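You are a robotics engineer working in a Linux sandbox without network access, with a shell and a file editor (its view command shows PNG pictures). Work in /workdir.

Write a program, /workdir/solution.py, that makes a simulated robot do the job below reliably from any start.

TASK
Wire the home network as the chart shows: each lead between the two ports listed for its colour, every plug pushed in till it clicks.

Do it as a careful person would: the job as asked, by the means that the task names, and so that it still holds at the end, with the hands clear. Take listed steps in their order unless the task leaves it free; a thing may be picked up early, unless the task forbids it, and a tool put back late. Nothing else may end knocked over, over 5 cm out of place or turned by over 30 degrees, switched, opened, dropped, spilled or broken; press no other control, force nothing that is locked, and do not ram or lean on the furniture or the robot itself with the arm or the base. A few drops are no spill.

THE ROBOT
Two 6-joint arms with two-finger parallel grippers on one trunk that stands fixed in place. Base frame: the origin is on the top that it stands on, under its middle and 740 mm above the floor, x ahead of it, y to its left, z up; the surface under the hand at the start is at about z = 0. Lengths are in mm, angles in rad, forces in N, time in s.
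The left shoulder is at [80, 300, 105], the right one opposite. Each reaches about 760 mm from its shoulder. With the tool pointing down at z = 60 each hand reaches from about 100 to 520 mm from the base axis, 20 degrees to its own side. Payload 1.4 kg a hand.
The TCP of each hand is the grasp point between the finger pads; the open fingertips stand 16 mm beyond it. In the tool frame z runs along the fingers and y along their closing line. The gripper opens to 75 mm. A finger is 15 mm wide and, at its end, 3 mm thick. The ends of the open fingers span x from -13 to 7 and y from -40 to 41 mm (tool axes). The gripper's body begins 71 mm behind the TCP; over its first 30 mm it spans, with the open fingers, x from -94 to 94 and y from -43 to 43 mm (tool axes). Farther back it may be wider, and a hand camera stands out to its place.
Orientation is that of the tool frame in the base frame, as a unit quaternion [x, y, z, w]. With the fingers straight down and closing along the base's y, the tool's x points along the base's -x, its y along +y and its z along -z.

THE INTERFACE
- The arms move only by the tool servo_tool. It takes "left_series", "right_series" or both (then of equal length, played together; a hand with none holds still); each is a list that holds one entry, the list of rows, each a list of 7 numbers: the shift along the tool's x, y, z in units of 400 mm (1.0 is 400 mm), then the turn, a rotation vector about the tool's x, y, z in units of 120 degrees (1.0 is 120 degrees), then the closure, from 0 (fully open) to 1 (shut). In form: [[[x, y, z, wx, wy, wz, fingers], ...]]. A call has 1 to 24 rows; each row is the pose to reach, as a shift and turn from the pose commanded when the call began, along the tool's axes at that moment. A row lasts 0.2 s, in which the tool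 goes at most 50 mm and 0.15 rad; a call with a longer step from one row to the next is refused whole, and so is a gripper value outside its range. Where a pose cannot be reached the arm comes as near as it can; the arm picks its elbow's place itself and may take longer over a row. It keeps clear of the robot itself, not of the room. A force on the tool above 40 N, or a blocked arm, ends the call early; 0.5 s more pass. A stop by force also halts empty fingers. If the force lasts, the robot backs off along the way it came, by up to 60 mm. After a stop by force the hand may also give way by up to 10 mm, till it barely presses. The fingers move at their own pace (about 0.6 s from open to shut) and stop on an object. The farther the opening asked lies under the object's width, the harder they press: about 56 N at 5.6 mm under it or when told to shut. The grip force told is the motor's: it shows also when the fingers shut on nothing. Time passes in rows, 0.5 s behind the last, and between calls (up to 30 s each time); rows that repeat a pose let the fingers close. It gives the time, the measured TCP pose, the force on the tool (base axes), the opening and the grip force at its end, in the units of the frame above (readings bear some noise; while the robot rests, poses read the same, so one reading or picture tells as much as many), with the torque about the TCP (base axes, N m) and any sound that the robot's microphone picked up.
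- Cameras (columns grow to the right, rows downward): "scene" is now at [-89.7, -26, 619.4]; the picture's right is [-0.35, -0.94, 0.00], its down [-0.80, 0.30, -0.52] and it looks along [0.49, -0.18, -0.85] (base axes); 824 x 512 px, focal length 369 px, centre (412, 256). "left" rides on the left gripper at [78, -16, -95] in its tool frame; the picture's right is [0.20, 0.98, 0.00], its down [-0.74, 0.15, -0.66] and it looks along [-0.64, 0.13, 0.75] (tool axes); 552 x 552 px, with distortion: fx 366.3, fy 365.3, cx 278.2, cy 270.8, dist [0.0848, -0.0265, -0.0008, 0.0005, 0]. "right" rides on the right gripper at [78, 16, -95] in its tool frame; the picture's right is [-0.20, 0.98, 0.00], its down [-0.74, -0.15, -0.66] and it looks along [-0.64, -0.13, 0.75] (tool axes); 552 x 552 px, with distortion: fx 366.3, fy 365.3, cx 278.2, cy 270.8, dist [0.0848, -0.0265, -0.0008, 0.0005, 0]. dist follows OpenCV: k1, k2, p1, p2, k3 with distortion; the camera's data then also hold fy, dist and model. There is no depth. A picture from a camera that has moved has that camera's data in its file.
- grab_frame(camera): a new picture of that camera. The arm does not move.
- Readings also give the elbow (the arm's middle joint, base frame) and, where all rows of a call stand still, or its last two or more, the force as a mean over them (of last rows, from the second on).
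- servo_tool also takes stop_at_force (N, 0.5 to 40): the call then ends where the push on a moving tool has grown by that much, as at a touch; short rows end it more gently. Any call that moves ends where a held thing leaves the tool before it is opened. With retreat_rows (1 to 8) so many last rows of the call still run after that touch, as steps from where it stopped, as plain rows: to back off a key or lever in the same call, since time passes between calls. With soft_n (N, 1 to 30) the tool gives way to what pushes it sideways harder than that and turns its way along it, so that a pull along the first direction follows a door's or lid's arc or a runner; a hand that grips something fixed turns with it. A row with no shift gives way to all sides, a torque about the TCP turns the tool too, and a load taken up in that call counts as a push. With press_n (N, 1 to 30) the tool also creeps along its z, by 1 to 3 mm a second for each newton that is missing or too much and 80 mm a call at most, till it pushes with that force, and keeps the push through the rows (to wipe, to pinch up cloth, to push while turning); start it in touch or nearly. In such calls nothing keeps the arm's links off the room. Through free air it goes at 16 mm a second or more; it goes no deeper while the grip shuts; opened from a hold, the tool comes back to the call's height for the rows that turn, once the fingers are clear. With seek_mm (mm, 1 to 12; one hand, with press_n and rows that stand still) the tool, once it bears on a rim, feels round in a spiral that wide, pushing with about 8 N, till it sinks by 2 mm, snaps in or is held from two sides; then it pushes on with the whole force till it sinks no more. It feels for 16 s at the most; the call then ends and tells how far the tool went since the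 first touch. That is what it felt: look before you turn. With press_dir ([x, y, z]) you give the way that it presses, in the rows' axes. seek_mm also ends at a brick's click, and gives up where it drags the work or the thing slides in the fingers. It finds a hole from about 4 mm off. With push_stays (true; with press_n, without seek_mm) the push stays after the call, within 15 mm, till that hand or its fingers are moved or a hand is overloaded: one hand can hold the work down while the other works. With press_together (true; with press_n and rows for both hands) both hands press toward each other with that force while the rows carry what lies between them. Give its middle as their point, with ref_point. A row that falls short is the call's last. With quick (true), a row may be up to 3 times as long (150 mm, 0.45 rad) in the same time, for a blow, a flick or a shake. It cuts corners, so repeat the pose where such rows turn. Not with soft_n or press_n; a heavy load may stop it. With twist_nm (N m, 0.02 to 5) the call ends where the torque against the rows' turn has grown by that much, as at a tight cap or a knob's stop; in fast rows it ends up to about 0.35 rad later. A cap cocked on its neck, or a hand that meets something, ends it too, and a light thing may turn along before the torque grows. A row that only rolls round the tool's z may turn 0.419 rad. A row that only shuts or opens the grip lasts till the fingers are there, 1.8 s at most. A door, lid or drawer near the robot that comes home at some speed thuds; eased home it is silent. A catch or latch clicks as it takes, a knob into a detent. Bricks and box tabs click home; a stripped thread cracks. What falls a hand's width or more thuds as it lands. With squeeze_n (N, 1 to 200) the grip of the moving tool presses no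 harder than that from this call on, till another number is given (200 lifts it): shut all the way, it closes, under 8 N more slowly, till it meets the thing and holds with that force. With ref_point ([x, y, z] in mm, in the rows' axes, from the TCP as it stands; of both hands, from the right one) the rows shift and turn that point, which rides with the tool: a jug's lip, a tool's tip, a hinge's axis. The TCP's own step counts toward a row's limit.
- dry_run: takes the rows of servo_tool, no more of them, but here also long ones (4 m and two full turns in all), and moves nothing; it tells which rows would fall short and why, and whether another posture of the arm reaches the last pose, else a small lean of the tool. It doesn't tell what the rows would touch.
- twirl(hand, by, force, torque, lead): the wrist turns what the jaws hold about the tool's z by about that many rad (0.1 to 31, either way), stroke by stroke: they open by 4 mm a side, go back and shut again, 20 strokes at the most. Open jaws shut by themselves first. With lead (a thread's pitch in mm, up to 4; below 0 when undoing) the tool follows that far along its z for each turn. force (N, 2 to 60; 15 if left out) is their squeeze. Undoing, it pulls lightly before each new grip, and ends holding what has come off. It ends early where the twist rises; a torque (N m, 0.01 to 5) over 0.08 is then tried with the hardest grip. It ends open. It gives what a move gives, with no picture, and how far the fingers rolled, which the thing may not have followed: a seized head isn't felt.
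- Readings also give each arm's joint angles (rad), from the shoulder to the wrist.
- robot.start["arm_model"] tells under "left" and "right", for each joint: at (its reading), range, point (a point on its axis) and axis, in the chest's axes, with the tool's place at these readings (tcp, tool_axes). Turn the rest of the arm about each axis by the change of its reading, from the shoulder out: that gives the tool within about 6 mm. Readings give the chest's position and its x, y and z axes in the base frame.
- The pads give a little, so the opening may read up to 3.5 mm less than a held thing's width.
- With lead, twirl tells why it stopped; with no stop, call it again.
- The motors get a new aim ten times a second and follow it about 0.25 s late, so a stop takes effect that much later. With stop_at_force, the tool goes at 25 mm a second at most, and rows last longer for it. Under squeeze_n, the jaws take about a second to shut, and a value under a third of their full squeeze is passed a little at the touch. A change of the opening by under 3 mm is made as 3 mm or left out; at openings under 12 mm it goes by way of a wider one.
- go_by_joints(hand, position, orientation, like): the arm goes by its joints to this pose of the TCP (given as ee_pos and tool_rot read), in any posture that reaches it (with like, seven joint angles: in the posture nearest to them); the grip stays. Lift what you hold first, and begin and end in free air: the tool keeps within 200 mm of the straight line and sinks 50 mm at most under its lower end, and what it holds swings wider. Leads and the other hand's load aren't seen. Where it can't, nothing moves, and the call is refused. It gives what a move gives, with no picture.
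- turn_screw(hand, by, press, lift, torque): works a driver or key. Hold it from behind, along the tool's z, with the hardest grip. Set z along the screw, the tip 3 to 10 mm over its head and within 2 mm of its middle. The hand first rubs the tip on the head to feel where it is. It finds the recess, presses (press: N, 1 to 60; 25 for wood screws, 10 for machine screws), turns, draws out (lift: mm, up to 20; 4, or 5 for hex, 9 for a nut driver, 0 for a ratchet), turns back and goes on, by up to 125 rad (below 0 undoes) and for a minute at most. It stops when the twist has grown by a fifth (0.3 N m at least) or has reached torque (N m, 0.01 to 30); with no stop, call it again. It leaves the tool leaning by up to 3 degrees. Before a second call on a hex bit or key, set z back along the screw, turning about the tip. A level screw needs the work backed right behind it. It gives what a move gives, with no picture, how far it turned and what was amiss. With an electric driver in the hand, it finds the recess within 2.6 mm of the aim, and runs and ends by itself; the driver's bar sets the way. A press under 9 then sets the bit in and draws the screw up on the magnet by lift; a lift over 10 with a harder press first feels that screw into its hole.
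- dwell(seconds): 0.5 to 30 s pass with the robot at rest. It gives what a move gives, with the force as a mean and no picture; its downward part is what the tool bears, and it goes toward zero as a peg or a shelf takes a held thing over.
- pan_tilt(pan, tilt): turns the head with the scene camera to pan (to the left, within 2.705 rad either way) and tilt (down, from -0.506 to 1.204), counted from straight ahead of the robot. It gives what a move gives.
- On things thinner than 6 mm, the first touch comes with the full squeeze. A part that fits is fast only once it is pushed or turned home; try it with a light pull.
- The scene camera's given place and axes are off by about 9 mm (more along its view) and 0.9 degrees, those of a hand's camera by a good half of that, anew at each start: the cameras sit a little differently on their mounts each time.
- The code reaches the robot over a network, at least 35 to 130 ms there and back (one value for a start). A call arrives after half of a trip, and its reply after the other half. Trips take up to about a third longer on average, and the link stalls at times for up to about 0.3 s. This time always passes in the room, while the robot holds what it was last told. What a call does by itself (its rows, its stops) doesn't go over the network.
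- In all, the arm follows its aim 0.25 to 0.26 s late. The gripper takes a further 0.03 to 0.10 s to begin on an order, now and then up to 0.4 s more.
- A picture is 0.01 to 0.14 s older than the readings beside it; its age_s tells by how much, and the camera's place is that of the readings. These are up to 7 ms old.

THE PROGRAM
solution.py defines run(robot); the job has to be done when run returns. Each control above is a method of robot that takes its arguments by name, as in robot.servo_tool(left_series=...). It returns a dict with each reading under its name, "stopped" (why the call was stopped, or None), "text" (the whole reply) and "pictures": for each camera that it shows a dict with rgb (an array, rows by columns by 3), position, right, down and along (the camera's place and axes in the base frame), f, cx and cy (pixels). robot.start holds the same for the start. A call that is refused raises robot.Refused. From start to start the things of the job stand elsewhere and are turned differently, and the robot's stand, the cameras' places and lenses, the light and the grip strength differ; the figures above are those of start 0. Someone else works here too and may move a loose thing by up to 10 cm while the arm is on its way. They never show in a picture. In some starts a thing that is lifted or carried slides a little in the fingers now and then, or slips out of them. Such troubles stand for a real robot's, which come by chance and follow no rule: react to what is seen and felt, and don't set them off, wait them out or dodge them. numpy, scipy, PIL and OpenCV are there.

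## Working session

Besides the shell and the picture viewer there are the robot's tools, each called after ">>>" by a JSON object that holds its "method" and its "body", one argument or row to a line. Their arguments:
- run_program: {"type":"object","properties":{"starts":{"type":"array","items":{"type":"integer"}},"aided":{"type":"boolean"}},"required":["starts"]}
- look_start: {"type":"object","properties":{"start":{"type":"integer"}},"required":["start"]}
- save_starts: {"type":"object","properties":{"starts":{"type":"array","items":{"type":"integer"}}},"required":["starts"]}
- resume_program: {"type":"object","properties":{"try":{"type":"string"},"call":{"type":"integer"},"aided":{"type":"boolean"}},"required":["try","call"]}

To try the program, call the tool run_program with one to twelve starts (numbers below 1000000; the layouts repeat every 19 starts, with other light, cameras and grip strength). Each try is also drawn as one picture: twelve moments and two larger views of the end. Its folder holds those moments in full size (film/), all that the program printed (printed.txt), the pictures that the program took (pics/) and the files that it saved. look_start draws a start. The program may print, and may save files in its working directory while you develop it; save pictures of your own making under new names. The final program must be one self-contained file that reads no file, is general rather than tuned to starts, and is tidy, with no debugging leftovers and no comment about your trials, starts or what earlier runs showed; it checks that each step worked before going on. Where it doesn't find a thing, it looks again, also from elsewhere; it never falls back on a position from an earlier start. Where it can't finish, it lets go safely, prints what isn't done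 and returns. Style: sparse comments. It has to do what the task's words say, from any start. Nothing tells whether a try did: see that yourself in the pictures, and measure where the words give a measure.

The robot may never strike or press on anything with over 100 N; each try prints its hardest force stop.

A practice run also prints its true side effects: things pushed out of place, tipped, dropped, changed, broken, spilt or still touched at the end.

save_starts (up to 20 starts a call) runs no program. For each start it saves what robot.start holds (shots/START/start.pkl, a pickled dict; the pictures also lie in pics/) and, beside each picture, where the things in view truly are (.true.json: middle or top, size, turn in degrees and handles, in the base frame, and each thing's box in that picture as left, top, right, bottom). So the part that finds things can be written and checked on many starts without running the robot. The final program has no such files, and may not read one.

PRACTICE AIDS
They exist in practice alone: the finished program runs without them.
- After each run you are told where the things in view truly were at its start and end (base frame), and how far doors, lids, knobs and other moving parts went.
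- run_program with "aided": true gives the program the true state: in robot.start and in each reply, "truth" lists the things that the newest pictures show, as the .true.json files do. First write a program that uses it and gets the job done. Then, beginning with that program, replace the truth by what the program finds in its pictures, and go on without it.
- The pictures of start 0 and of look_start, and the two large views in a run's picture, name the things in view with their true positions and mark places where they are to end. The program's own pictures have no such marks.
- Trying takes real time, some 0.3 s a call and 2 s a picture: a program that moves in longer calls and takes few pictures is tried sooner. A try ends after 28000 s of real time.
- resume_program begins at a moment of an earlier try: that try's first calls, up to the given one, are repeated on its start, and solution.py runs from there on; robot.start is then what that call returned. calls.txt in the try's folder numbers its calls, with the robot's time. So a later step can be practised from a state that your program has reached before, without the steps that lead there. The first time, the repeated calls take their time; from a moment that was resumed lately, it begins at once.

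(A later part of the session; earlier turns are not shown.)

```bash
cd /workdir && cat src/g_hand.py
```

```text
# ---------------------------------------------------------------- what a hand does with a plug

TILT = 28 * DEG
CRUISE = 78.0
LYING = (4, 4, 2.5, 0.04, 0.025, 0.15)
FINE = (4, 3, 2, 1.5)
# Ways to take a plug: the fingers' tilt, and the hand's turn against the plug.
USUAL, STEEP, BACKWARD = (TILT, 0.0), (8 * DEG, 0.0), (8 * DEG, np.pi)
CORD = 5.5


class Mishap(Exception):
    """A step that did not work."""


def raised(T, z):
    return shift(0, 0, max(z - T[2, 3], 0)) @ T


def heading(plug):
    return np.arctan2(plug[1, 0], plug[0, 0])


def lying(colour, x, y, yaw=0.0):
    return shift(x, y, shape_of(colour).rest) @ turn(yaw)


def grasp_pose(colour, plug, style=USUAL, along=None, aside=0.0):
    """The tool with the lowest corners of its fingers so far along the plug, and level with its underside."""
    shape = shape_of(colour)
    corner = carry(plug, (shape.back + 5.6 if along is None else along, aside, 0)) - (0, 0, shape.rest)
    return hand_pose(corner, heading(plug) + style[1], style[0]) @ shift(-5, 0, -16)


def finger_places(view, colour, plug, style, anywhere):
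    """Where along the plug the fingers have room, their offset to its left, their opening and that room."""
    shape = shape_of(colour)
    x, y = np.meshgrid(np.arange(-90, 20, 0.5), np.arange(-32, 32.1, 0.5), indexing="ij")
    flat = shift(*plug[:3, 3]) @ turn(heading(plug))
    points = carry(flat, np.dstack([x, y, 0 * x + 3 - shape.rest]))
    half = np.where(x > shape.back, shape.body[1] / 2, np.where(x > -shape.length, 4.2, CORD / 2))
    own = (np.abs(y) < half) & (x < 0)
    hidden = view.hidden.copy()
    for box in (shape.nose_box, shape.body_box):
        view.hide(carry(inv(view.T) @ plug, corners(box + [[-0.5], [0.5]])))
    bright, white, black = (np.uint8(clutter(view, points, colours)) for colours in (HUES, ["white"], ["black"]))
    view.hidden = hidden
    # What is dark right beside a lead is its shadow.
    black &= 1 - cv2.dilate(bright | white | own, disc(11))
    taken = cv2.medianBlur(bright, 3) | cv2.morphologyEx(white | black, cv2.MORPH_OPEN, disc(2))
    room = 0.5 * cv2.distanceTransform(np.uint8(~(own | (taken > 0) | (points[..., 0] > -3))), cv2.DIST_L2, 3)
    best = shape.back + 5.6
    places = [(best + d, abs(d) * 0.15) for d in (0, 1.5, 3, -2, -4)]
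    if anywhere:
        places += [(best + d, 1.0) for d in (6, 9, 12)] + [(-shape.length - d, 1.5) for d in (10, 15, 20, 25)]
    options = []
    for along, cost in places:
        reach = np.array([-5, 10]) if style[1] == 0 else np.array([-11, 3])
        rows = (x[:, 0] >= along + reach[0]) & (x[:, 0] <= along + reach[1])
        free = room[rows].min(0) - 1.7
        merit = np.minimum(free, 5.5) - 0.12 * (np.abs(y[0]) - half[rows].max())
        left, right = (np.where(side * y[0] > 0, merit, -np.inf).argmax() for side in (1, -1))
        aside, opening = (y[0, left] + y[0, right]) / 2, y[0, left] - y[0, right] - 3.2
        options.append((min(merit[left], merit[right]) - cost, along, aside, opening, min(free[left], free[right])))
    return max(options)[1:]


class Hand(Arm):
    def go(self, *targets, **how):
        """A move through free air."""
        self.move(*targets, **how)
        self.check()
        if np.abs((self.aim - self.q) / LAG).max() > 5:
            self.regain()

    def check(self):
        if self.held is not None and self.width < 3:
            self.held = None
            self.regain()
            raise Mishap("the plug slipped out")
        if self.stopped:
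            self.regain()
            raise Mishap("the arm was stopped")

    def travel(self, target, height=CRUISE, **how):
        self.go(raised(self.tool(), height), raised(target, height), target, **how)

    def within_reach(self, x, y, z, yaw=0.0, tilt=14 * DEG):
        """The nearest pose to this one that the arm can take."""
        x = min(x, -45)
        for dx, dy in sorted(np.mgrid[-80:81:20, -100:101:20].reshape(2, -1).T.tolist(), key=np.linalg.norm):
            tool = hand_pose((x + dx, y + dy, z), yaw, tilt)
            if x + dx <= -45 and self.reaches(tool):
                return tool
        raise Mishap("out of reach")

    def withdraw(self):
        """Goes to its own side, out of the other hand's way."""
        x, y, _ = carry(self.base, (300, 345 if self.side == "left" else -345, 0))
        if np.linalg.norm(self.tool()[:3, 3] - (x, y, 150)) > 30:
            self.go(raised(self.tool(), CRUISE), hand_pose((x, y, 150), 0, 12 * DEG), pace=40, rest=0)

    def calibrate(self, poses):
        """Finds the camera's place on the hand and the arm's errors. Gives the pictures."""
        shots = []
        for x, y, z, yaw, tilt in poses:
            self.go(self.within_reach(x, y, z, yaw * DEG, tilt * DEG), pace=40, rest=3)
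            shots.append((self.picture(), self.q))
        brightest = View(self.robot.start["pictures"][self.side])
        brightest.rgb = np.max([brightest.rgb] + [view.rgb for view, _ in shots], 0)
        self.mount = fit_mount(brightest, self.width, self.told_mount)[0]
        for k, (view, self.q) in enumerate(shots):
            hide_fingers(view, self.mount, self.width)
            start, guess = None, self.tool() @ self.mount
            if k < 2:
                at = shift(*guess[:3, 3])
                start = find_row(view, [at @ turn(a * DEG, 0, b * DEG) @ shift(dx) @ inv(at) @ guess
                                        for a in (-4, 0, 4) for b in (-3, 0, 3) for dx in (-15, 0, 15)], (40, 30), 6)[0]
            view.placed = self.sight(view, True, start)
            balance(view)
        return [view for view, _ in shots]

    def close_look(self, learn=True, both=False):
        view = self.look(learn)
        hide_fingers(view, self.mount, self.width, both)
        view.tool = view.T @ inv(self.mount)
        return view

    def pick(self, colour, plug, style=USUAL, anywhere=False):
        """Takes a plug up. Unless it may be taken anywhere, the hold is one that can push it home."""
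        shape = shape_of(colour)
        self.opening = 30
        self.travel(shift(0, 0, 32) @ grasp_pose(colour, plug, style), settle=True)
        view = self.close_look(both=True)
        plug, _, good = fit_plug(view, colour, plug, plug, LYING, (6,) + FINE, 18)
        if good.sum() < 16:
            raise Mishap("the plug is not there")
        along, aside, self.opening, room = finger_places(view, colour, plug, style, anywhere)
        if room < 0.5:
            raise Mishap("no room for the fingers")
        plug = self.tool() @ inv(view.tool) @ plug
        grasp = grasp_pose(colour, plug, style, along, aside)
        if room < 3.5 or abs((inv(grasp) @ self.tool())[1, 3]) > 3:
            self.go(shift(0, 0, 22) @ grasp, pace=8, settle=True)
        self.move(shift(0, 0, 18) @ grasp, shift(0, 0, -0.5) @ grasp, pace=6)
        guess = inv(self.tool()) @ plug
        on_body = along > shape.back
        if on_body:
            view = self.close_look(learn=False, both=True)
            guess = view.tool @ guess
            guess = inv(view.tool) @ fit_plug(view, colour, guess, guess, (2, 2, 2, 0.03, 0.02, 0.04), (6,) + FINE, 10)[0]
        self.grip(0, 5)
        width = shape.body[1] if on_body else CORD
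        if not width - 2.3 < self.width < width + (0.5 if on_body else 2):
            self.let_go()
            raise Mishap("the grip missed")
        # The jaws centre the plug and square it to themselves.
        axis = unit(guess[:3, 0] * (1, 0, 1))
        across = np.array([0, np.sign(guess[1, 1]), 0])
        guess = pose(np.array([axis, across, np.cross(axis, across)]).T, guess[:3, 3] * (1, 0, 1))
        self.held, self.colour = guess, colour
        if on_body:
            self.refit(self.close_look(learn=False))
        self.go(shift(0, 0, 30) @ self.tool(), pace=12, rest=0)

    def holding(self, plug):
        """The tool's pose for the held plug to be here."""
        return plug @ inv(self.held)

    def bring(self, *places, pace=22):
        """Carries the held plug through these poses, leaving out those on the way that are out of reach."""
        tools = [self.holding(plug) for plug in places]
        self.go(*[tool for tool in tools[:-1] if self.reaches(tool)], tools[-1], pace=pace, rest=0)

    def let_go(self, opening=26):
        self.held = None
        self.grip(opening, 3)
        self.move(raised(shift(0, 0, 25) @ self.tool(), CRUISE), pace=15, rest=0)
        if self.stopped:
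            self.regain()

    def lay(self, plug):
        self.go(self.holding(shift(0, 0, 14) @ plug), self.holding(plug), pace=10)
        self.let_go(self.width + 10)

    def refit(self, view):
        guess = view.tool @ self.held
        plug, _, good = fit_plug(view, self.colour, guess, guess, (0.6, 0.3, 0.6, 0.01, 0.02, 0.012), FINE)
        self.held = inv(view.tool) @ plug
        return good.mean()

    def offset(self, port, learn=False):
        """Where the held plug's nose is seen to be, from the port's mouth."""
        view = self.close_look(learn)
        if learn:
            self.refit(view)
        return (inv(seat(port, 0)) @ view.tool @ self.held)[:3, 3]

    def rock(self, port, force, depth, cycles=3):
        """Pushes the held plug on, rocking it from side to side, as hard as the wrist can at the most."""
        q = self.joints(self.holding(seat(port, depth)))[0]
        push, twisting = self.bearing(q, np.eye(6)[0]), self.bearing(q, 1100 * np.eye(6)[5])
        force = min(force, ((0.45 - np.abs(twisting)) / np.abs(push)).min())
        return self.play([q - SAG + force * push + way * twisting for way in (1, 1, -1, -1) * cycles + (0,)])

    def enter(self, port):
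        """Sets the held plug's nose into the port."""
        self.go(self.holding(shift(0, 0, 25) @ seat(port, -18)), self.holding(seat(port, -10)), pace=15)
        self.offset(port, learn=True)
        lean, last = np.zeros(2), np.full(2, np.inf)
        for dither in [(0, 0), (0, 0), (0, 1.5), (0, -1.5), (1.5, 0), (-1.5, 0), (0, 3), (0, -3)]:
            back, ahead = (self.holding(seat(port, depth) @ shift(0, *lean + dither)) for depth in (-7, 3.5))
            aims, q = self.path((back, 4), (ahead, 2.5))
            self.play(aims + [aims[-1] + self.bearing(q, np.array([f, 0, 0, 0, 0, 0])) for f in (0, 1.5, 3.5, 3.5)])
            self.check()
            seen = self.offset(port)
            depth, miss = seen[0], seen[1:]
            if depth > 1.2 or np.linalg.norm(miss) < 1.5 or np.linalg.norm(miss - last) < 0.4:
                self.rock(port, 12, 5, 2)
                deeper = self.offset(port)[0]
                if self.heard or deeper > max(depth + 1.5, 2) or deeper > 4:
                    return
            lean, last = np.clip(lean - 0.8 * (miss - dither), -5, 5), miss
        self.move(self.holding(seat(port, -15)), pace=6, rest=0)
        raise Mishap("the plug missed its port")

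    def press(self, port):
        """Pushes the plug home. True if it clicked."""
        home = shape_of(self.colour).nose[0]
        for force, short in [(16, 4), (20, 1), (25, 0), (25, 0)] + [(30, 0)] * 4:
            if self.heard or not self.rock(port, force, home - short):
                break
        q = self.joints(self.holding(seat(port, home)))[0]
        self.play([q - SAG + self.bearing(q, 2 * np.eye(6)[0]) + SHAKE * a for a in (1.5, -1.2, 0.9, 0)])
        return bool(self.heard)

    def plug_in(self, port):
        self.heard = ""
        self.enter(port)
        clicked = self.press(port)
        self.offset(port)
        colour = self.colour
        self.let_go(self.width + 11)
        self.plugged[port] = colour
        if not clicked:
            raise Mishap("no click")
```

```bash
cd /workdir && cat src/h_task.py && cat dev/har.py && cat solution.py
```

```text
# ---------------------------------------------------------------- the job

# The leads in their order, each with how many of its ends are in after that step.
STEPS = [("pink", 2), ("teal", 1), ("black", 2), ("teal", 2), ("blue", 2), ("green", 2), ("orange", 2), ("purple", 2),
         ("yellow", 2), ("red", 2)]
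FIRST_LOOKS = {
    "left": [(-110, 250, 90, 0, 10), (-150, 140, 110, -10, 0), (-120, 30, 90, 5, 20), (-60, 180, 70, 12, 28)],
    "right": [(-110, -260, 90, 0, 10), (-150, -130, 110, 10, 0), (-150, -400, 110, -5, 0), (-60, -330, 70, -12, 28)],
}
TABLE = (-330, 0, -520, 380)
CARRY = 85.0


def cord_length(colour):
    return 270.0 if colour in ("red", "yellow", "black") else 350.0


def off_bow(colour, points):
    """How far these points lie outside the bow that the lead makes once it is plugged in."""
    left, right = (PORTS[port] for port in CHART[colour])
    half = (left - right) / 2
    depth = 37 + cord_length(colour) / 2 - 0.42 * half - 0.0012 * half ** 2
    radius = min(half, depth - 45)
    past = np.stack([-points[..., 0] - depth, np.abs(points[..., 1] - (left + right) / 2) - half], -1) + radius
    return np.linalg.norm(np.maximum(past, 0), axis=-1) + np.minimum(past.max(-1), 0) - radius


class Job:
    def __init__(self, robot):
        self.robot, self.plugged, self.loose = robot, {}, {colour: [] for colour in CHART}
        robot.pan_tilt(pan=0.0, tilt=0.95)
        view = View(robot.grab_frame(camera="scene")["pictures"]["scene"])
        guesses = [turn(a * DEG) @ shift(-x, -60) @ view.told for a in (-4, -2, 0, 2, 4) for x in range(370, 551, 20)]
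        self.head = find_row(view, guesses, (160, 15), 12)[0]
        rough = self.head @ inv(view.told)
        self.base = shift(rough[0, 3] + rough[2, 3], rough[1, 3]) @ turn(angles(rough)[0])
        self.hands = [Hand(robot, side, self.base, self.plugged) for side in ("left", "right")]
        for hand in self.hands:
            for view in hand.calibrate(FIRST_LOOKS[hand.side]):
                self.note_plugs(view)
            hand.withdraw()
        self.overview()

    def open_ports(self, colour):
        return [port for port in CHART[colour] if port not in self.plugged]

    def use(self, hand):
        for other in self.hands:
            if other is not hand:
                other.withdraw()
        return hand

    def hands_for(self, y):
        return self.hands if y > self.base[1, 3] else self.hands[::-1]

    def note_plugs(self, view, colours=CHART):
        """Brings the places of the loose plugs up to date."""
        x, y, _ = view.T[:3, 3]
        area = (max(x + 15, TABLE[0]), x + 270, max(y - 170, TABLE[2]), min(y + 170, TABLE[3])) if view.on_hand else TABLE
        for colour in colours:
            count = len(self.open_ports(colour))
            found = find_plugs(view, colour, area, 0.62 if colour == "black" else 0.3) if count else []
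            found = [(score if view.on_hand else score / 2, T) for score, T in found]
            for score, T in self.loose[colour]:
                spots = carry(T, [(0, 0, 0), (-20, -8, 0), (-20, 8, 0), (-45, 0, 0)])
                in_view = view.on_hand and view.shows(view.project(spots)).all() and np.hypot(*spots[0, :2] - (x, y)) < 240
                if all(np.linalg.norm(middle_of(T) - middle_of(other)) > 12 for _, other in found):
                    found.append((score * (0.3 if in_view else 0.9), T))
            self.loose[colour] = [pair for pair in sorted(found, key=lambda pair: -pair[0])[:count] if pair[0] > 0.14]

    def overview(self):
        for hand in self.hands:
            hand.withdraw()
        self.scene = View(self.robot.grab_frame(camera="scene")["pictures"]["scene"])
        self.scene.T = self.head
        balance(self.scene)
        for port, colour in self.plugged.items():
            hide_plug(self.scene, colour, seat(port, shape_of(colour).nose[0]))
        self.note_plugs(self.scene, [colour for colour in CHART if colour != "black"
                                     and len(self.loose[colour]) < len(self.open_ports(colour))])

    def look_at(self, x, y, z=90):
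        hand = self.use(self.hands_for(y)[0])
        hand.opening = 66
        hand.travel(hand.within_reach(x - 35, y, z), pace=40, rest=3)
        view = hand.look()
        self.note_plugs(view)
        return view

    def locate(self, colour):
        """The loose plugs of a lead, freshly seen, from left to right."""
        count = len(self.open_ports(colour))
        fresh = []

        def look(x, y, z=90):
            before = [T for _, T in self.loose[colour]]
            self.look_at(x, y, z)
            fresh.extend(T for _, T in self.loose[colour] if not any(T is old for old in before))
            return [T for _, T in self.loose[colour] if any(T is new for new in fresh)]

        def places():
            middles = [middle_of(T)[:2] for _, T in self.loose[colour]]
            if middles:
                yield np.mean(middles, 0)
            yield from middles
            self.overview()
            yield from [middle_of(T)[:2] for _, T in self.loose[colour]]
            near = np.mean(middles, 0)[1] if middles else PORTS[CHART[colour][0]]
            yield from sorted([(x, y, 130) for x in (-90, -200) for y in range(-440, 321, 150)],
                              key=lambda place: abs(place[1] - near))[:6]

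        plugs = []
        for place in places():
            try:
                plugs = look(*place)
            except Mishap:
                continue
            if len(plugs) == count:
                break
        if not plugs:
            raise Mishap("no plug in sight")
        across = np.mean([T[:3, 1] for T in plugs], 0) + (0, 0.5, 0)
        return sorted(plugs, key=lambda T: -middle_of(T) @ across)

    def expect(self, colour, old, new=None):
        """Notes that a plug was taken away, and where it was put."""
        self.loose[colour] = [(0.5, T) for _, T in self.loose[colour] if T is not old] + [(0.6, new)] * (new is not None)

    def spots(self, colour, plug, mate, ahead):
        """Places to lay a plug, the best first: clear of the other leads, and of the bows that come before its own."""
        x, y = np.meshgrid(np.arange(-260, -1, 2.0), np.arange(-520, 381, 2.0), indexing="ij")
        grid = np.dstack([x, y, 0 * x + 3])
        others = [c for c in CHART if c not in (colour, "black")]
        taken = clutter(self.scene, grid, others).astype(np.float32)
        for other, plugs in self.loose.items():
            for _, T in plugs:
                if other != colour:
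                    taken += 2 * (np.linalg.norm(grid - middle_of(T), axis=-1) < 16)
        for other in {*ahead, *self.plugged.values()} - {colour}:
            if other in ahead or not self.open_ports(other):
                taken += 5 * (off_bow(other, grid) < 18)
        cost = cv2.boxFilter(taken, -1, (17, 25), anchor=(8, 24)) * 900
        side = 0 if mate is None else np.sign(middle_of(mate)[1] - middle_of(plug)[1])
        follows = mate is not None and any(off_bow(other, middle_of(mate)) < 25 for other in ahead)
        wanted = plug[:2, 3]
        if follows:
            cost = cost + np.roll(cost, -int(22 * side), 1)
            wanted = wanted - (0, 8 * side)
        elif mate is not None:
            wanted = mate[:2, 3] - (0, 48 * side)
            cost += 500 * (side * (mate[1, 3] - y) < 36)
        cost += np.hypot(0.5 * (x - wanted[0]), y - wanted[1])
        for port in set(CHART[colour]) & set(self.plugged):
            cost += 20 * np.maximum(np.hypot(x - 12, y - PORTS[port]) - (cord_length(colour) - 70), 0)
        cost[(x < -200) | (x > -20) | (y < -480) | (y > 330) | (x % 8 != 0) | (y % 8 != 0)] = np.inf
        return [(x.flat[k], y.flat[k]) for k in np.argsort(cost, axis=None)[:600]], follows

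    def move_plug(self, colour, plug, mate, ahead=(), port=None):
        """Lays a plug somewhere else, pointing ahead: out of the way of other leads, or handy for its port."""
        self.overview()
        spots, follows = self.spots(colour, plug, mate, ahead)
        ways = [(hand, style) for style in (USUAL, STEEP, BACKWARD) for hand in self.hands_for(plug[1, 3])
                if hand.reaches(grasp_pose(colour, plug, style))]
        takers = [hand for hand in self.hands if port is None or hand.reaches(grasp_pose(colour, seat(port, 13)))]
        for yaw in (0, heading(plug) / 2):
            for x, y in spots:
                target = lying(colour, x, y, yaw)
                if not any(hand.reaches(grasp_pose(colour, shift(-10) @ target)) for hand in takers):
                    continue
                for hand, style in ways:
                    if hand.reaches(grasp_pose(colour, target, style)):
                        self.use(hand).pick(colour, plug, style, anywhere=True)
                        self.expect(colour, plug, target)
                        route = [raised(plug, CARRY), raised(shift(*plug[:3, 3]) @ turn(yaw), CARRY + 20)]
                        if follows:
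                            self.expect(colour, mate, target @ shift(0, 40 * np.sign(mate[1, 3] - plug[1, 3])))
                            route += [shift(-d, 0, 60) @ target for d in (20, 35)]
                        hand.bring(*route, shift(0, 0, 45) @ target)
                        hand.lay(target)
                        return
        raise Mishap("no place to lay the plug")

    def in_the_way(self, colour, ahead):
        return [T for _, T in self.loose[colour] if any(off_bow(other, carry(T, (-20, 0, 0))) < 14 for other in ahead)]

    def clear(self, step):
        """Moves the plugs of later leads out from where this lead will lie."""
        colour = STEPS[step][0]
        tries = dict.fromkeys(CHART, 0)
        while True:
            waiting = [other for other in CHART if other != colour and tries[other] < 4 and self.in_the_way(other, [colour])]
            if not waiting:
                return
            other = min(waiting, key=tries.get)
            tries[other] += 1
            own = min(k for k, (name, _) in enumerate(STEPS) if name == other and k > step)
            ahead = [name for name, ends in STEPS[step:own] if ends == 2]
            try:
                plugs = self.locate(other)
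                blocking = [T for T in plugs if any(T is block for block in self.in_the_way(other, [colour]))]
                if blocking:
                    # The plug on the side that the noses point to moves away from its mate.
                    plug = blocking[(tries[other] + (heading(blocking[0]) > 0)) % len(blocking)]
                    self.move_plug(other, plug, next((T for T in plugs if T is not plug), None), ahead)
                    self.locate(other)
            except Mishap:
                self.free_hands()

    def free_hands(self):
        for hand in self.hands:
            if hand.held is not None:
                here = hand.tool() @ hand.held
                target = lying(hand.colour, min(here[0, 3], -25), here[1, 3])
                self.expect(hand.colour, None, target)
                hand.lay(target)

    def plug_end(self, colour, attempt):
        """Plugs in one end of a lead, or lays it where that can be done."""
        plugs, ports = self.locate(colour), self.open_ports(colour)
        if len(plugs) == 2:
            # The end with the longer way goes first: its mate then stays behind.
            ends = sorted(zip(plugs, ports), key=lambda end: -abs(end[0][1, 3] - PORTS[end[1]]))
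            if colour == "pink":
                ends.reverse()
            if colour == "teal":
                ends = [(plugs[0], ports[0])] * 2
            if colour in ("black", "yellow", "red"):
                ends = list(zip(plugs, ports))[::1 if colour == "red" else -1]
            plug, port = ends[attempt // 2 % 2]
        else:
            plug, port = plugs[0], min(ports, key=lambda port: abs(PORTS[port] - plugs[0][1, 3]))
        mate = next((T for T in plugs if T is not plug), None)
        style = (32 * DEG, 0.0) if "server" in port else USUAL
        for hand in self.hands_for((plug[1, 3] + 2 * PORTS[port]) / 3):
            if attempt % 2 == 0 and all(hand.reaches(grasp_pose(colour, T, style)) for T in (plug, seat(port, 15))):
                self.use(hand).pick(colour, plug, style)
                self.expect(colour, plug)
                x, y = min(plug[0, 3], -30), PORTS[port]
                hand.bring(raised(plug, CARRY), shift(x, y, CARRY), shift(-25, y, 65))
                hand.plug_in(port)
                return
        self.move_plug(colour, plug, mate, port=port)

    def run(self):
        for step, (colour, ends) in enumerate(STEPS):
            if ends == 2:
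                self.clear(step)
            failures = 0
            for _ in range(10):
                if 2 - len(self.open_ports(colour)) >= ends:
                    break
                try:
                    self.plug_end(colour, failures)
                    failures += failures % 2
                except Mishap:
                    failures += 1
                    self.free_hands()
        for hand in self.hands:
            hand.withdraw()


def run(robot):
    Job(robot).run()
"""dev harness: logs calls of the skills."""
import sys,functools,pickle
sys.path.insert(0,'/workdir/dev')
import sol
from sol import *
from trace_ import Proxy,Handover
R=[None];OUT=[None];depth=[0]
def f6(T): return np.r_[T[:3,3],angles(T)/DEG]
def short(a):
    if isinstance(a,np.ndarray):
        if a.shape==(4,4): return '<'+' '.join('%.1f'%v for v in f6(a)[:3])+' | '+' '.join('%.0f'%v for v in f6(a)[3:])+'>'
        if a.dtype==bool: return f'{a.sum()}/{len(a)}'
        if a.size<10: return '['+' '.join('%.2f'%v for v in a.ravel())+']'
        return '.'
    if isinstance(a,(list,tuple)): return '('+','.join(short(x) for x in a[:6])+')'
    if isinstance(a,dict): return '{'+','.join(f'{short(k)}:{short(v)}' for k,v in a.items())+'}'
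    if isinstance(a,Arm): return a.side[0].upper()
    if isinstance(a,(float,np.floating)): return '%.2f'%a
    if isinstance(a,(str,int,bool,np.bool_,np.integer)) or a is None: return str(a)
    return '.'
def say(*a):
    r=R[0];t=getattr(r,'last',None) if 'last' in r.__dict__ else None
    print('%4d %4.0f'%(r.n-1,(t or {}).get('clock',0)),' '*depth[0],*a,file=OUT[0],flush=True)
def watch(owner,name,enter=True,after=None,args=True):
    f=getattr(owner,name)
    @functools.wraps(f)
    def g(*a,**k):
        s=name+(' '+' '.join(short(x) for x in a if short(x)!='.') if args else '')
        if enter: say(s)
        depth[0]+=1
        try: r=f(*a,**k)
        except Mishap as e:
            depth[0]-=1;say(name,'MISHAP',e);raise
        depth[0]-=1
        x=after(r,*a,**k) if after else ''
        if x is not None and (not enter or r is not None or x): say((name if enter else s),'->',short(r),x)
        return r
    setattr(owner,name,g)
def fit_note(r,view,colour,*a,**k):
    R[0].put(('plug',getattr(view,'k',0),dict(T=view.T,P=r[0],colour=colour)));return ''
def after_play(r,plans,**o):
    for a in plans:
        t=a.reply['text']
        if not r: return 'STOP '+str(a.reply['stopped'])[:150]
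        if 'short' in t: return 'SHORT '+t[max(0,t.find('short')-80):][:200].replace('\n',' ')
        if a.reply.get('heard') and a.reply['heard']!='snap': return 'heard '+str(a.reply['heard'])
def after_look(v,arm,learn=True):
    R[0].put(('note',v.k,dict(T=v.T,mount=arm.mount,width=arm.width,side=arm.side,placed=v.placed,held=arm.held,tool=arm.tool())))
    return None if v.placed else 'NOT PLACED'
def after_picture(v,arm): v.k=R[0].n-1
def start(robot,**k):
    R[0]=robot=Proxy(robot,**k);OUT[0]=open('trace.txt','w')
    watch(sol,'play',False,after_play,False);watch(sol,'fit_plug',False,fit_note,False);watch(sol,'finger_places',False,None,False)
    watch(Arm,'look',False,after_look);watch(Arm,'picture',False,after_picture);watch(Arm,'regain')
    watch(Arm,'grip',False,lambda r,a,*x,**k:'w %.1f'%a.width if x[0]==0 else None)
    held=lambda r,a,*x,**k:'held '+short(turn(0,-TILT)@DOWN@shift(-5,0,-16)@a.held) if a.held is not None else ''
    watch(Hand,'pick');watch(Hand,'refit',False,held)
    for n in('lay','plug_in'): watch(Hand,n)
    watch(Hand,'rock',False,lambda r,a,*x,**k:str(np.round((a.aim-a.q)[3]*1000))+' '+a.heard)
    watch(Hand,'offset',False)
    for n in('locate','move_plug','clear','plug_end'): watch(Job,n)
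    def seen(r,job): robot.put(('note','scene',dict(T=job.head,k=robot.n-1,base=job.base)));return 'k=%d'%(robot.n-2)
    watch(Job,'overview',False,seen)
    for n in EXTRA: watch(*n)
    return robot
EXTRA=[]
def main(robot,**k):
    robot=start(robot,**k);job=None
    try:
        job=Job(robot);job.run();job.overview()
    finally:
        if job: print('plugged',len(job.plugged),'mishaps',sum('MISHAP' in l and (' plug_end' in l or ' move_plug' in l) for l in open('trace.txt')),'no click',sum('plug_in MISHAP no click' in l for l in open('trace.txt')))
import sys
sys.path.insert(0,'/workdir/dev')
import har
def run(robot): har.main(robot)
```

```bash
cd /workdir && cat src/c_fingers.py src/d_plugs.py
```

```text
# ---------------------------------------------------------------- the fingers in the hand's picture

def finger_points(side, width, points):
    """Tool-frame points from (x, distance outward of the pad, z)."""
    return np.array([(x, side * (width / 2 + t), z) for x, t, z in points], float)


def finger_outline(width):
    o = Outline()
    for s in (-1, 1):
        near, far, knee, root, corner, ridge, top = finger_points(s, width, [
            (5, 0, 16), (-5, 0, 16), (-16, 0, 4.6), (-45.7, 0, -38), (5, 2.8, 16), (7.1, 6.4, -13.1), (7.6, 19.3, -45)])
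        o.line(near, far, (0, 0, 1), 0, 6)
        o.line(far, knee, (-1, 0, 0), 0, 8)
        o.line(knee, root, (-1, 0, 0), 0, 10)
        o.line(near, corner, (1, 0, 1), 0, 4)
        o.line(corner, ridge, (0, s, 0), 0, 10)
        o.line(ridge, top, (0, s, 0), 0, 10)
    return o.array()


def finger_response(view, uv, kind):
    return slope(np.log(sample(view.rgb, uv).max(-1) + 25)) / 0.05


def fit_mount(view, width, told):
    """The camera's pose in the tool frame, by the open fingers, and the share of edges that fit."""
    edges = finger_outline(width)
    dv, du = np.gradient(cv2.GaussianBlur(np.log(view.rgb.max(-1) + 25), (0, 0), 1.5))
    gradient = np.dstack([du, dv])
    moves = np.mgrid[-44:45, -44:45].reshape(2, -1).T
    best = (-np.inf, None)
    for depth in range(-15, 16, 3):
        T = shift(0, 0, depth) @ inv(told)
        uv, normal = across(view, T, edges)
        score = np.tanh(10 * (sample(gradient, uv + moves[:, None]) * normal).sum(-1)).sum(1)
        if score.max() > best[0]:
            best = (score.max(), shift(*moves[score.argmax()] * T[2, 3] / view.focal) @ T)
    T, _, edges, good = fit_outline(view, best[1], lambda T: edges, finger_response, inv(told),
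                                    [6, 6, 6, 0.01, 0.01, 0.01], [6, 4, 3, 2, 1.5], told)
    return inv(T), good.mean()


def hide_fingers(view, mount, width, both=True):
    """Marks what the hand hides. Of a thing between the fingers, only the camera's side is hidden."""
    view.hidden[:] = 0
    view.hidden[:100] = 1
    lower = [(5, 0.2, 16), (-5, 0.2, 16), (5, 2.8, 16), (-5, 2.8, 16), (-16, 0.2, 4.6)]
    middle = [(7.1, 0.9, -13.1), (7.1, 6.4, -13.1), (-28.3, 0, -13.1), (-28.3, 4, -13.1)]
    upper = [(8, 1.5, -45), (7.6, 19.3, -45), (-50, 0, -45), (-50, 15, -45)]
    root = [(10, 0, -71), (10, 28, -71), (-60, 0, -71), (-60, 28, -71)]
    for s in (-1, 1) if both else (np.sign(mount[1, 3]),):
        for part in (lower + middle, middle + upper, upper + root):
            view.hide(carry(inv(mount), finger_points(s, width, part)))


# ---------------------------------------------------------------- plugs in a picture

TABLE_COLOUR = np.array([130, 163, 188], np.float32)
# Each lead's hue, how far it may be off (degrees), and its least saturation.
HUES = {
    "red": (0, 13, 0.45), "orange": (28, 12, 0.42), "yellow": (54, 14, 0.38), "green": (135, 25, 0.35),
    "teal": (182, 14, 0.48), "blue": (219, 16, 0.56), "purple": (272, 24, 0.33), "pink": (326, 21, 0.17),
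}


class Shape:
    """A plug's nose and body, each as length, width and height, and its length with the boot."""

    def __init__(self, nose, body, length):
        self.nose, self.body, self.length = np.array(nose), np.array(body), length
        self.back = -nose[0] - body[0]
        self.nose_box = np.array([[-nose[0], -nose[1] / 2, -nose[2] / 2], [0, nose[1] / 2, nose[2] / 2]])
        self.body_box = np.array([[self.back, -body[1] / 2, -body[2] / 2], [-nose[0], body[1] / 2, body[2] / 2]])
        self.boot_box = np.array([[-length - 20, -4.0, -3.6], [self.back - 0.5, 4.0, 3.6]])
        self.rest = body[2] / 2


NETWORK = Shape((13.0, 11.7, 8.0), (23.6, 14.0, 12.0), 49.0)
USB = Shape((8.1, 11.8, 4.5), (23.7, 15.8, 8.9), 45.0)
NOSE, BODY, GLEAM = range(3)


def shape_of(colour):
    return USB if colour == "black" else NETWORK


def ramp(value, low, high):
    return np.clip((value - low) / (high - low), 0, 1)


def balance(view):
    """Finds the gains that give the table its known colour, and each pixel's brightness against its surroundings."""
    v, u = np.mgrid[10:view.size[1]:8, 10:view.size[0]:8].reshape(2, -1)
    spot = view.on_plane(np.c_[u, v], 0)
    rgb = view.rgb[v, u]
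    ratio = rgb[:, 2] / (rgb[:, 0] + 1)
    table = ((spot[:, 0] < -5) & (spot[:, 0] > -400) & (spot[:, 1] > -500) & (spot[:, 1] < 420) & (view.hidden[v, u] == 0)
             & (ratio > 1.12) & (ratio < 2.1) & (rgb[:, 1] > 55))
    view.gain = TABLE_COLOUR / np.median(rgb[table], 0) if table.sum() > 30 else np.ones(3, np.float32)
    light = np.minimum(view.rgb[..., 2] * view.gain[2], 195).astype(np.float32)
    size = 71 if view.on_hand else 17
    around = cv2.morphologyEx(cv2.blur(light, (3, 3)), cv2.MORPH_CLOSE, np.ones((size, size), np.uint8))
    view.shade = (light / (around + 1)).astype(np.float32)


def tones(view, uv):
    """Hue, saturation, brightness and shade, with the table's colour as the standard."""
    rgb = (sample(view.rgb, uv) * view.gain).astype(np.float32)
    hsv = cv2.cvtColor(rgb.reshape(1, -1, 3), cv2.COLOR_RGB2HSV).reshape(rgb.shape)
    return (*np.moveaxis(hsv, -1, 0), sample(view.shade, uv))


def like_lead(colour, tone):
    hue, saturation, value, shade = tone
    if colour == "black":
        return ramp(shade, 0.6, 0.46) * ramp(saturation * value, 32, 22) * ramp(value, 125, 100)
    middle, spread, least = HUES[colour]
    off = np.abs((hue - middle + 180) % 360 - 180)
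    return ramp(off, spread + 3, spread - 3) * ramp(saturation, least - 0.06, least + 0.06) * ramp(value, 30, 50)


def like_nose(tone):
    _, saturation, value, _ = tone
    return ramp(saturation, 0.27, 0.17) * ramp(value, 100, 140)


def behind(points, eye, box):
    with np.errstate(divide="ignore", invalid="ignore"):
        a, b = (box[:, None] - points) / (eye - points)
    return np.maximum(np.minimum(a, b).max(1), 0) < np.maximum(a, b).min(1)


def box_outline(box, eye, radius, kind):
    """The silhouette of a box with rounded edges, seen from eye."""
    o = Outline()
    low, high = box[0] + radius, box[1] - radius
    for a in range(3):
        b, c = (a + 1) % 3, (a + 2) % 3
        for sb in (-1, 1):
            for sc in (-1, 1):
                start = low.copy()
                start[b], start[c] = (high if sb > 0 else low)[b], (high if sc > 0 else low)[c]
                if ((eye - start)[b] * sb > 0) == ((eye - start)[c] * sc > 0):
                    continue
                out = unit(np.cross(np.eye(3)[a], eye - start))
                out *= np.sign(out[b] * sb + out[c] * sc)
                span = np.eye(3)[a] * (high - low)
                o.line(start + radius * out, start + radius * out + span, out, kind, 10 if a == 0 else 8 if a == 1 else 5)
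    return o.array()


def plug_outline(shape, T):
    eye = inv(T)[:3, 3]
    body = box_outline(shape.body_box, eye, 1.0, BODY)
    body = body[~behind(body[:, :3], eye, shape.boot_box)]
    if shape is NETWORK:
        nose = box_outline(shape.nose_box, eye, 0.0, NOSE)
        latch = (body[:, 0] > -shape.nose[0] - 1.5) & (np.abs(body[:, 1]) < 3) & (body[:, 2] > 0)
        return np.vstack([nose[~behind(nose[:, :3], eye, shape.body_box + [[-0.5], [0.5]])], body[~latch]])
    # A black side that is seen at a low angle mirrors the table, and the top's rear edge gleams.
    _, wide, high = shape.body_box[1]
    low = (np.abs(body[:, 3]) > 0.9) & (body[:, 2] < 0) & (abs(eye[1]) < 0.4 * np.linalg.norm(eye))
    body[low, 2], body[low, 10] = high - 1.2, 0.9
    gleam = Outline()
    gleam.line((shape.back + 0.4, -wide, high - 0.2), (shape.back + 0.4, wide, high - 0.2), (1, 0, 1), GLEAM, 8, 0.7)
    return np.vstack([body, gleam.array()]) if eye[0] < shape.back else body


def plug_response(colour):
    def respond(view, uv, kind):
        rgb = sample(view.rgb, uv) * view.gain
        if colour == "black":
            light = np.log(rgb.mean(-1) + 20)
            ridge = smooth(light) - np.maximum(np.roll(smooth(light), 5, 1), np.roll(smooth(light), -5, 1))
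            dark = np.roll(smooth(light), 4, 1) < np.percentile(light, 15) + 0.35
            return np.where((kind == BODY)[:, None], slope(light) * dark / 0.025, ridge / 0.04)
        change = slope(rgb)
        tone = tones(view, uv)
        lead, nose = like_lead(colour, tone), like_nose(tone)
        body = np.linalg.norm(change, axis=-1) * (smooth(np.roll(lead, 4, 1) * (1 - np.roll(lead, -4, 1))) > 0.25)
        tip = -change.sum(-1) / 1.7 * (smooth(np.roll(nose, 4, 1)) > 0.25)
        return np.where((kind == BODY)[:, None], body, tip) / 6

    return respond


def smooth(values):
    return gaussian_filter1d(values, 1.5, axis=1, mode="nearest")


def fit_plug(view, colour, start, prior, sigma, reaches, search=0):
    """Refines a plug's pose in the view's frame. Gives the pose, its information and which edge points fit."""
    shape, respond, back = shape_of(colour), plug_response(colour), inv(view.T)
    T = back @ start
    if search:
        T = best_shift(view, T, plug_outline(shape, T), respond, search)
    T, info, _, good = fit_outline(view, T, lambda T: plug_outline(shape, T), respond, back @ prior, sigma, reaches,
                                   shift(-22))
    return view.T @ T, info, good


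def plug_probes(shape):
    """Spots in and around a lying plug: its body, boot and nose, and the space beside them and ahead."""
    def grid(xs, ys, z):
        return np.array([(x, y, z) for x in xs for y in ys], float)

    nose, wide = shape.nose[0], shape.body[1] / 2
    return [grid(np.linspace(shape.back + 2, -nose - 2, 5), (2.2 - wide, 0, wide - 2.2), 1),
            grid(np.linspace(-shape.length - 3, shape.back - 4, 5), (0,), 0),
            grid(np.linspace(-0.55 * nose, -1.5, 3), (-3, 0, 3), 1.5),
            grid(np.linspace(shape.back + 2, -2, 6), (-wide - 4.5, wide + 4.5), 0),
            grid(shape.back - np.array([7, 10, 13]), (-7, 7), 0),
            grid((5, 8, 11), (-2, 0, 2), 0)]


def plug_scores(view, colour, spots):
    """How much a plug seems to lie at each of these (x, y, z, yaw) of its nose."""
    means = []
    c, s = np.cos(spots[:, 3:]), np.sin(spots[:, 3:])
    for k, p in enumerate(plug_probes(shape_of(colour))):
        points = spots[:, None, :3] + np.dstack([c * p[:, 0] - s * p[:, 1], s * p[:, 0] + c * p[:, 1], 0 * c + p[:, 2]])
        uv = view.project(points)
        tone, seen = tones(view, uv), view.shows(uv)
        lead, white = like_lead(colour, tone), like_nose(tone) * (colour != "black")
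        like = lead if k < 2 else white if k == 2 else 1 - np.maximum(lead, 0.6 * white)
        means.append(np.where(seen, like, 0.3 if k < 3 else 0.8).mean(1))
    body, boot, nose, beside, neck, ahead = means
    if colour == "black":
        return body ** 2 * (0.2 + 0.8 * boot) * (0.2 + 0.8 * beside) * (0.4 + 0.6 * neck) * (0.2 + 0.8 * ahead ** 2)
    return body * (0.1 + 0.9 * nose) * (0.55 + 0.45 * boot) * (0.25 + 0.75 * beside) * (0.7 + 0.3 * neck) * (0.7 + 0.3 * ahead)


def find_plugs(view, colour, area, least=0.3):
    """The plugs of a colour that lie in an area (x from, x to, y from, y to), each with its score."""
    shape = shape_of(colour)
    x, y = np.meshgrid(np.arange(area[0], min(area[1], -4), 1.5), np.arange(area[2], area[3], 1.5), indexing="ij")
    if min(x.shape) < 3:
        return []
    uv = view.project(np.dstack([x, y, 0 * x + shape.rest]))
    lead = (like_lead(colour, tones(view, uv)) * view.shows(uv)).astype(np.float32)
    thick = cv2.GaussianBlur(lead, (0, 0), 3.5)
    found = []
    for _ in range(12):
        _, top, _, (j, i) = cv2.minMaxLoc(thick)
        if top < 0.42:
            break
        cv2.circle(thick, (j, i), 7, 0, -1)
        best = np.array([x[i, j], y[i, j], 0.0])
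        for steps in [(np.arange(-6, 7, 3), np.arange(-6, 7, 3), np.arange(-180, 180, 12) * DEG),
                      (np.arange(-2, 3), np.arange(-2, 3), np.arange(-9, 10, 3) * DEG)]:
            trials = best + np.array(np.meshgrid(*steps)).reshape(3, -1).T
            reach = shape.nose[0] + shape.body[0] / 2
            spots = np.c_[trials[:, 0] + reach * np.cos(trials[:, 2]), trials[:, 1] + reach * np.sin(trials[:, 2]),
                          np.full(len(trials), shape.rest), trials[:, 2]]
            scores = plug_scores(view, colour, spots)
            near = scores >= 0.98 * scores.max()
            k = scores.argmax()
            near &= np.abs(trials[:, 2] - trials[k, 2]) < 0.4
            best, spot = trials[near].mean(0), spots[near].mean(0)
        if scores[k] > least:
            found.append((scores[k], shift(*spot[:3]) @ turn(spot[3])))
    kept = []
    for score, T in sorted(found, key=lambda pair: -pair[0]):
        if all(np.linalg.norm(middle_of(T) - middle_of(other)) > 11 for _, other in kept):
            kept.append((score, T))
    return kept


def middle_of(plug):
    return carry(plug, (-22, 0, 0))


def seat(port, depth):
    """A plug's pose at this depth in a port."""
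    return shift(depth, PORTS[port], PORT_Z + 0.4)


def corners(box):
    return np.array([(x, y, z) for x in box[:, 0] for y in box[:, 1] for z in box[:, 2]])


def hide_plug(view, colour, plug):
    shape = shape_of(colour)
    for box in (shape.body_box, shape.boot_box):
        view.hide(carry(inv(view.T) @ plug, corners(box)))


def clutter(view, points, colours):
    """Whether a lead of these colours shows at each of these points."""
    uv = view.project(points)
    tone = tones(view, uv)
    like = [like_nose(tone) if colour == "white" else like_lead(colour, tone) for colour in colours]
    return (np.max(like, 0) > 0.5) & view.shows(uv)


def disc(radius):
    return cv2.getStructuringElement(cv2.MORPH_ELLIPSE, (2 * radius + 1,) * 2)
```

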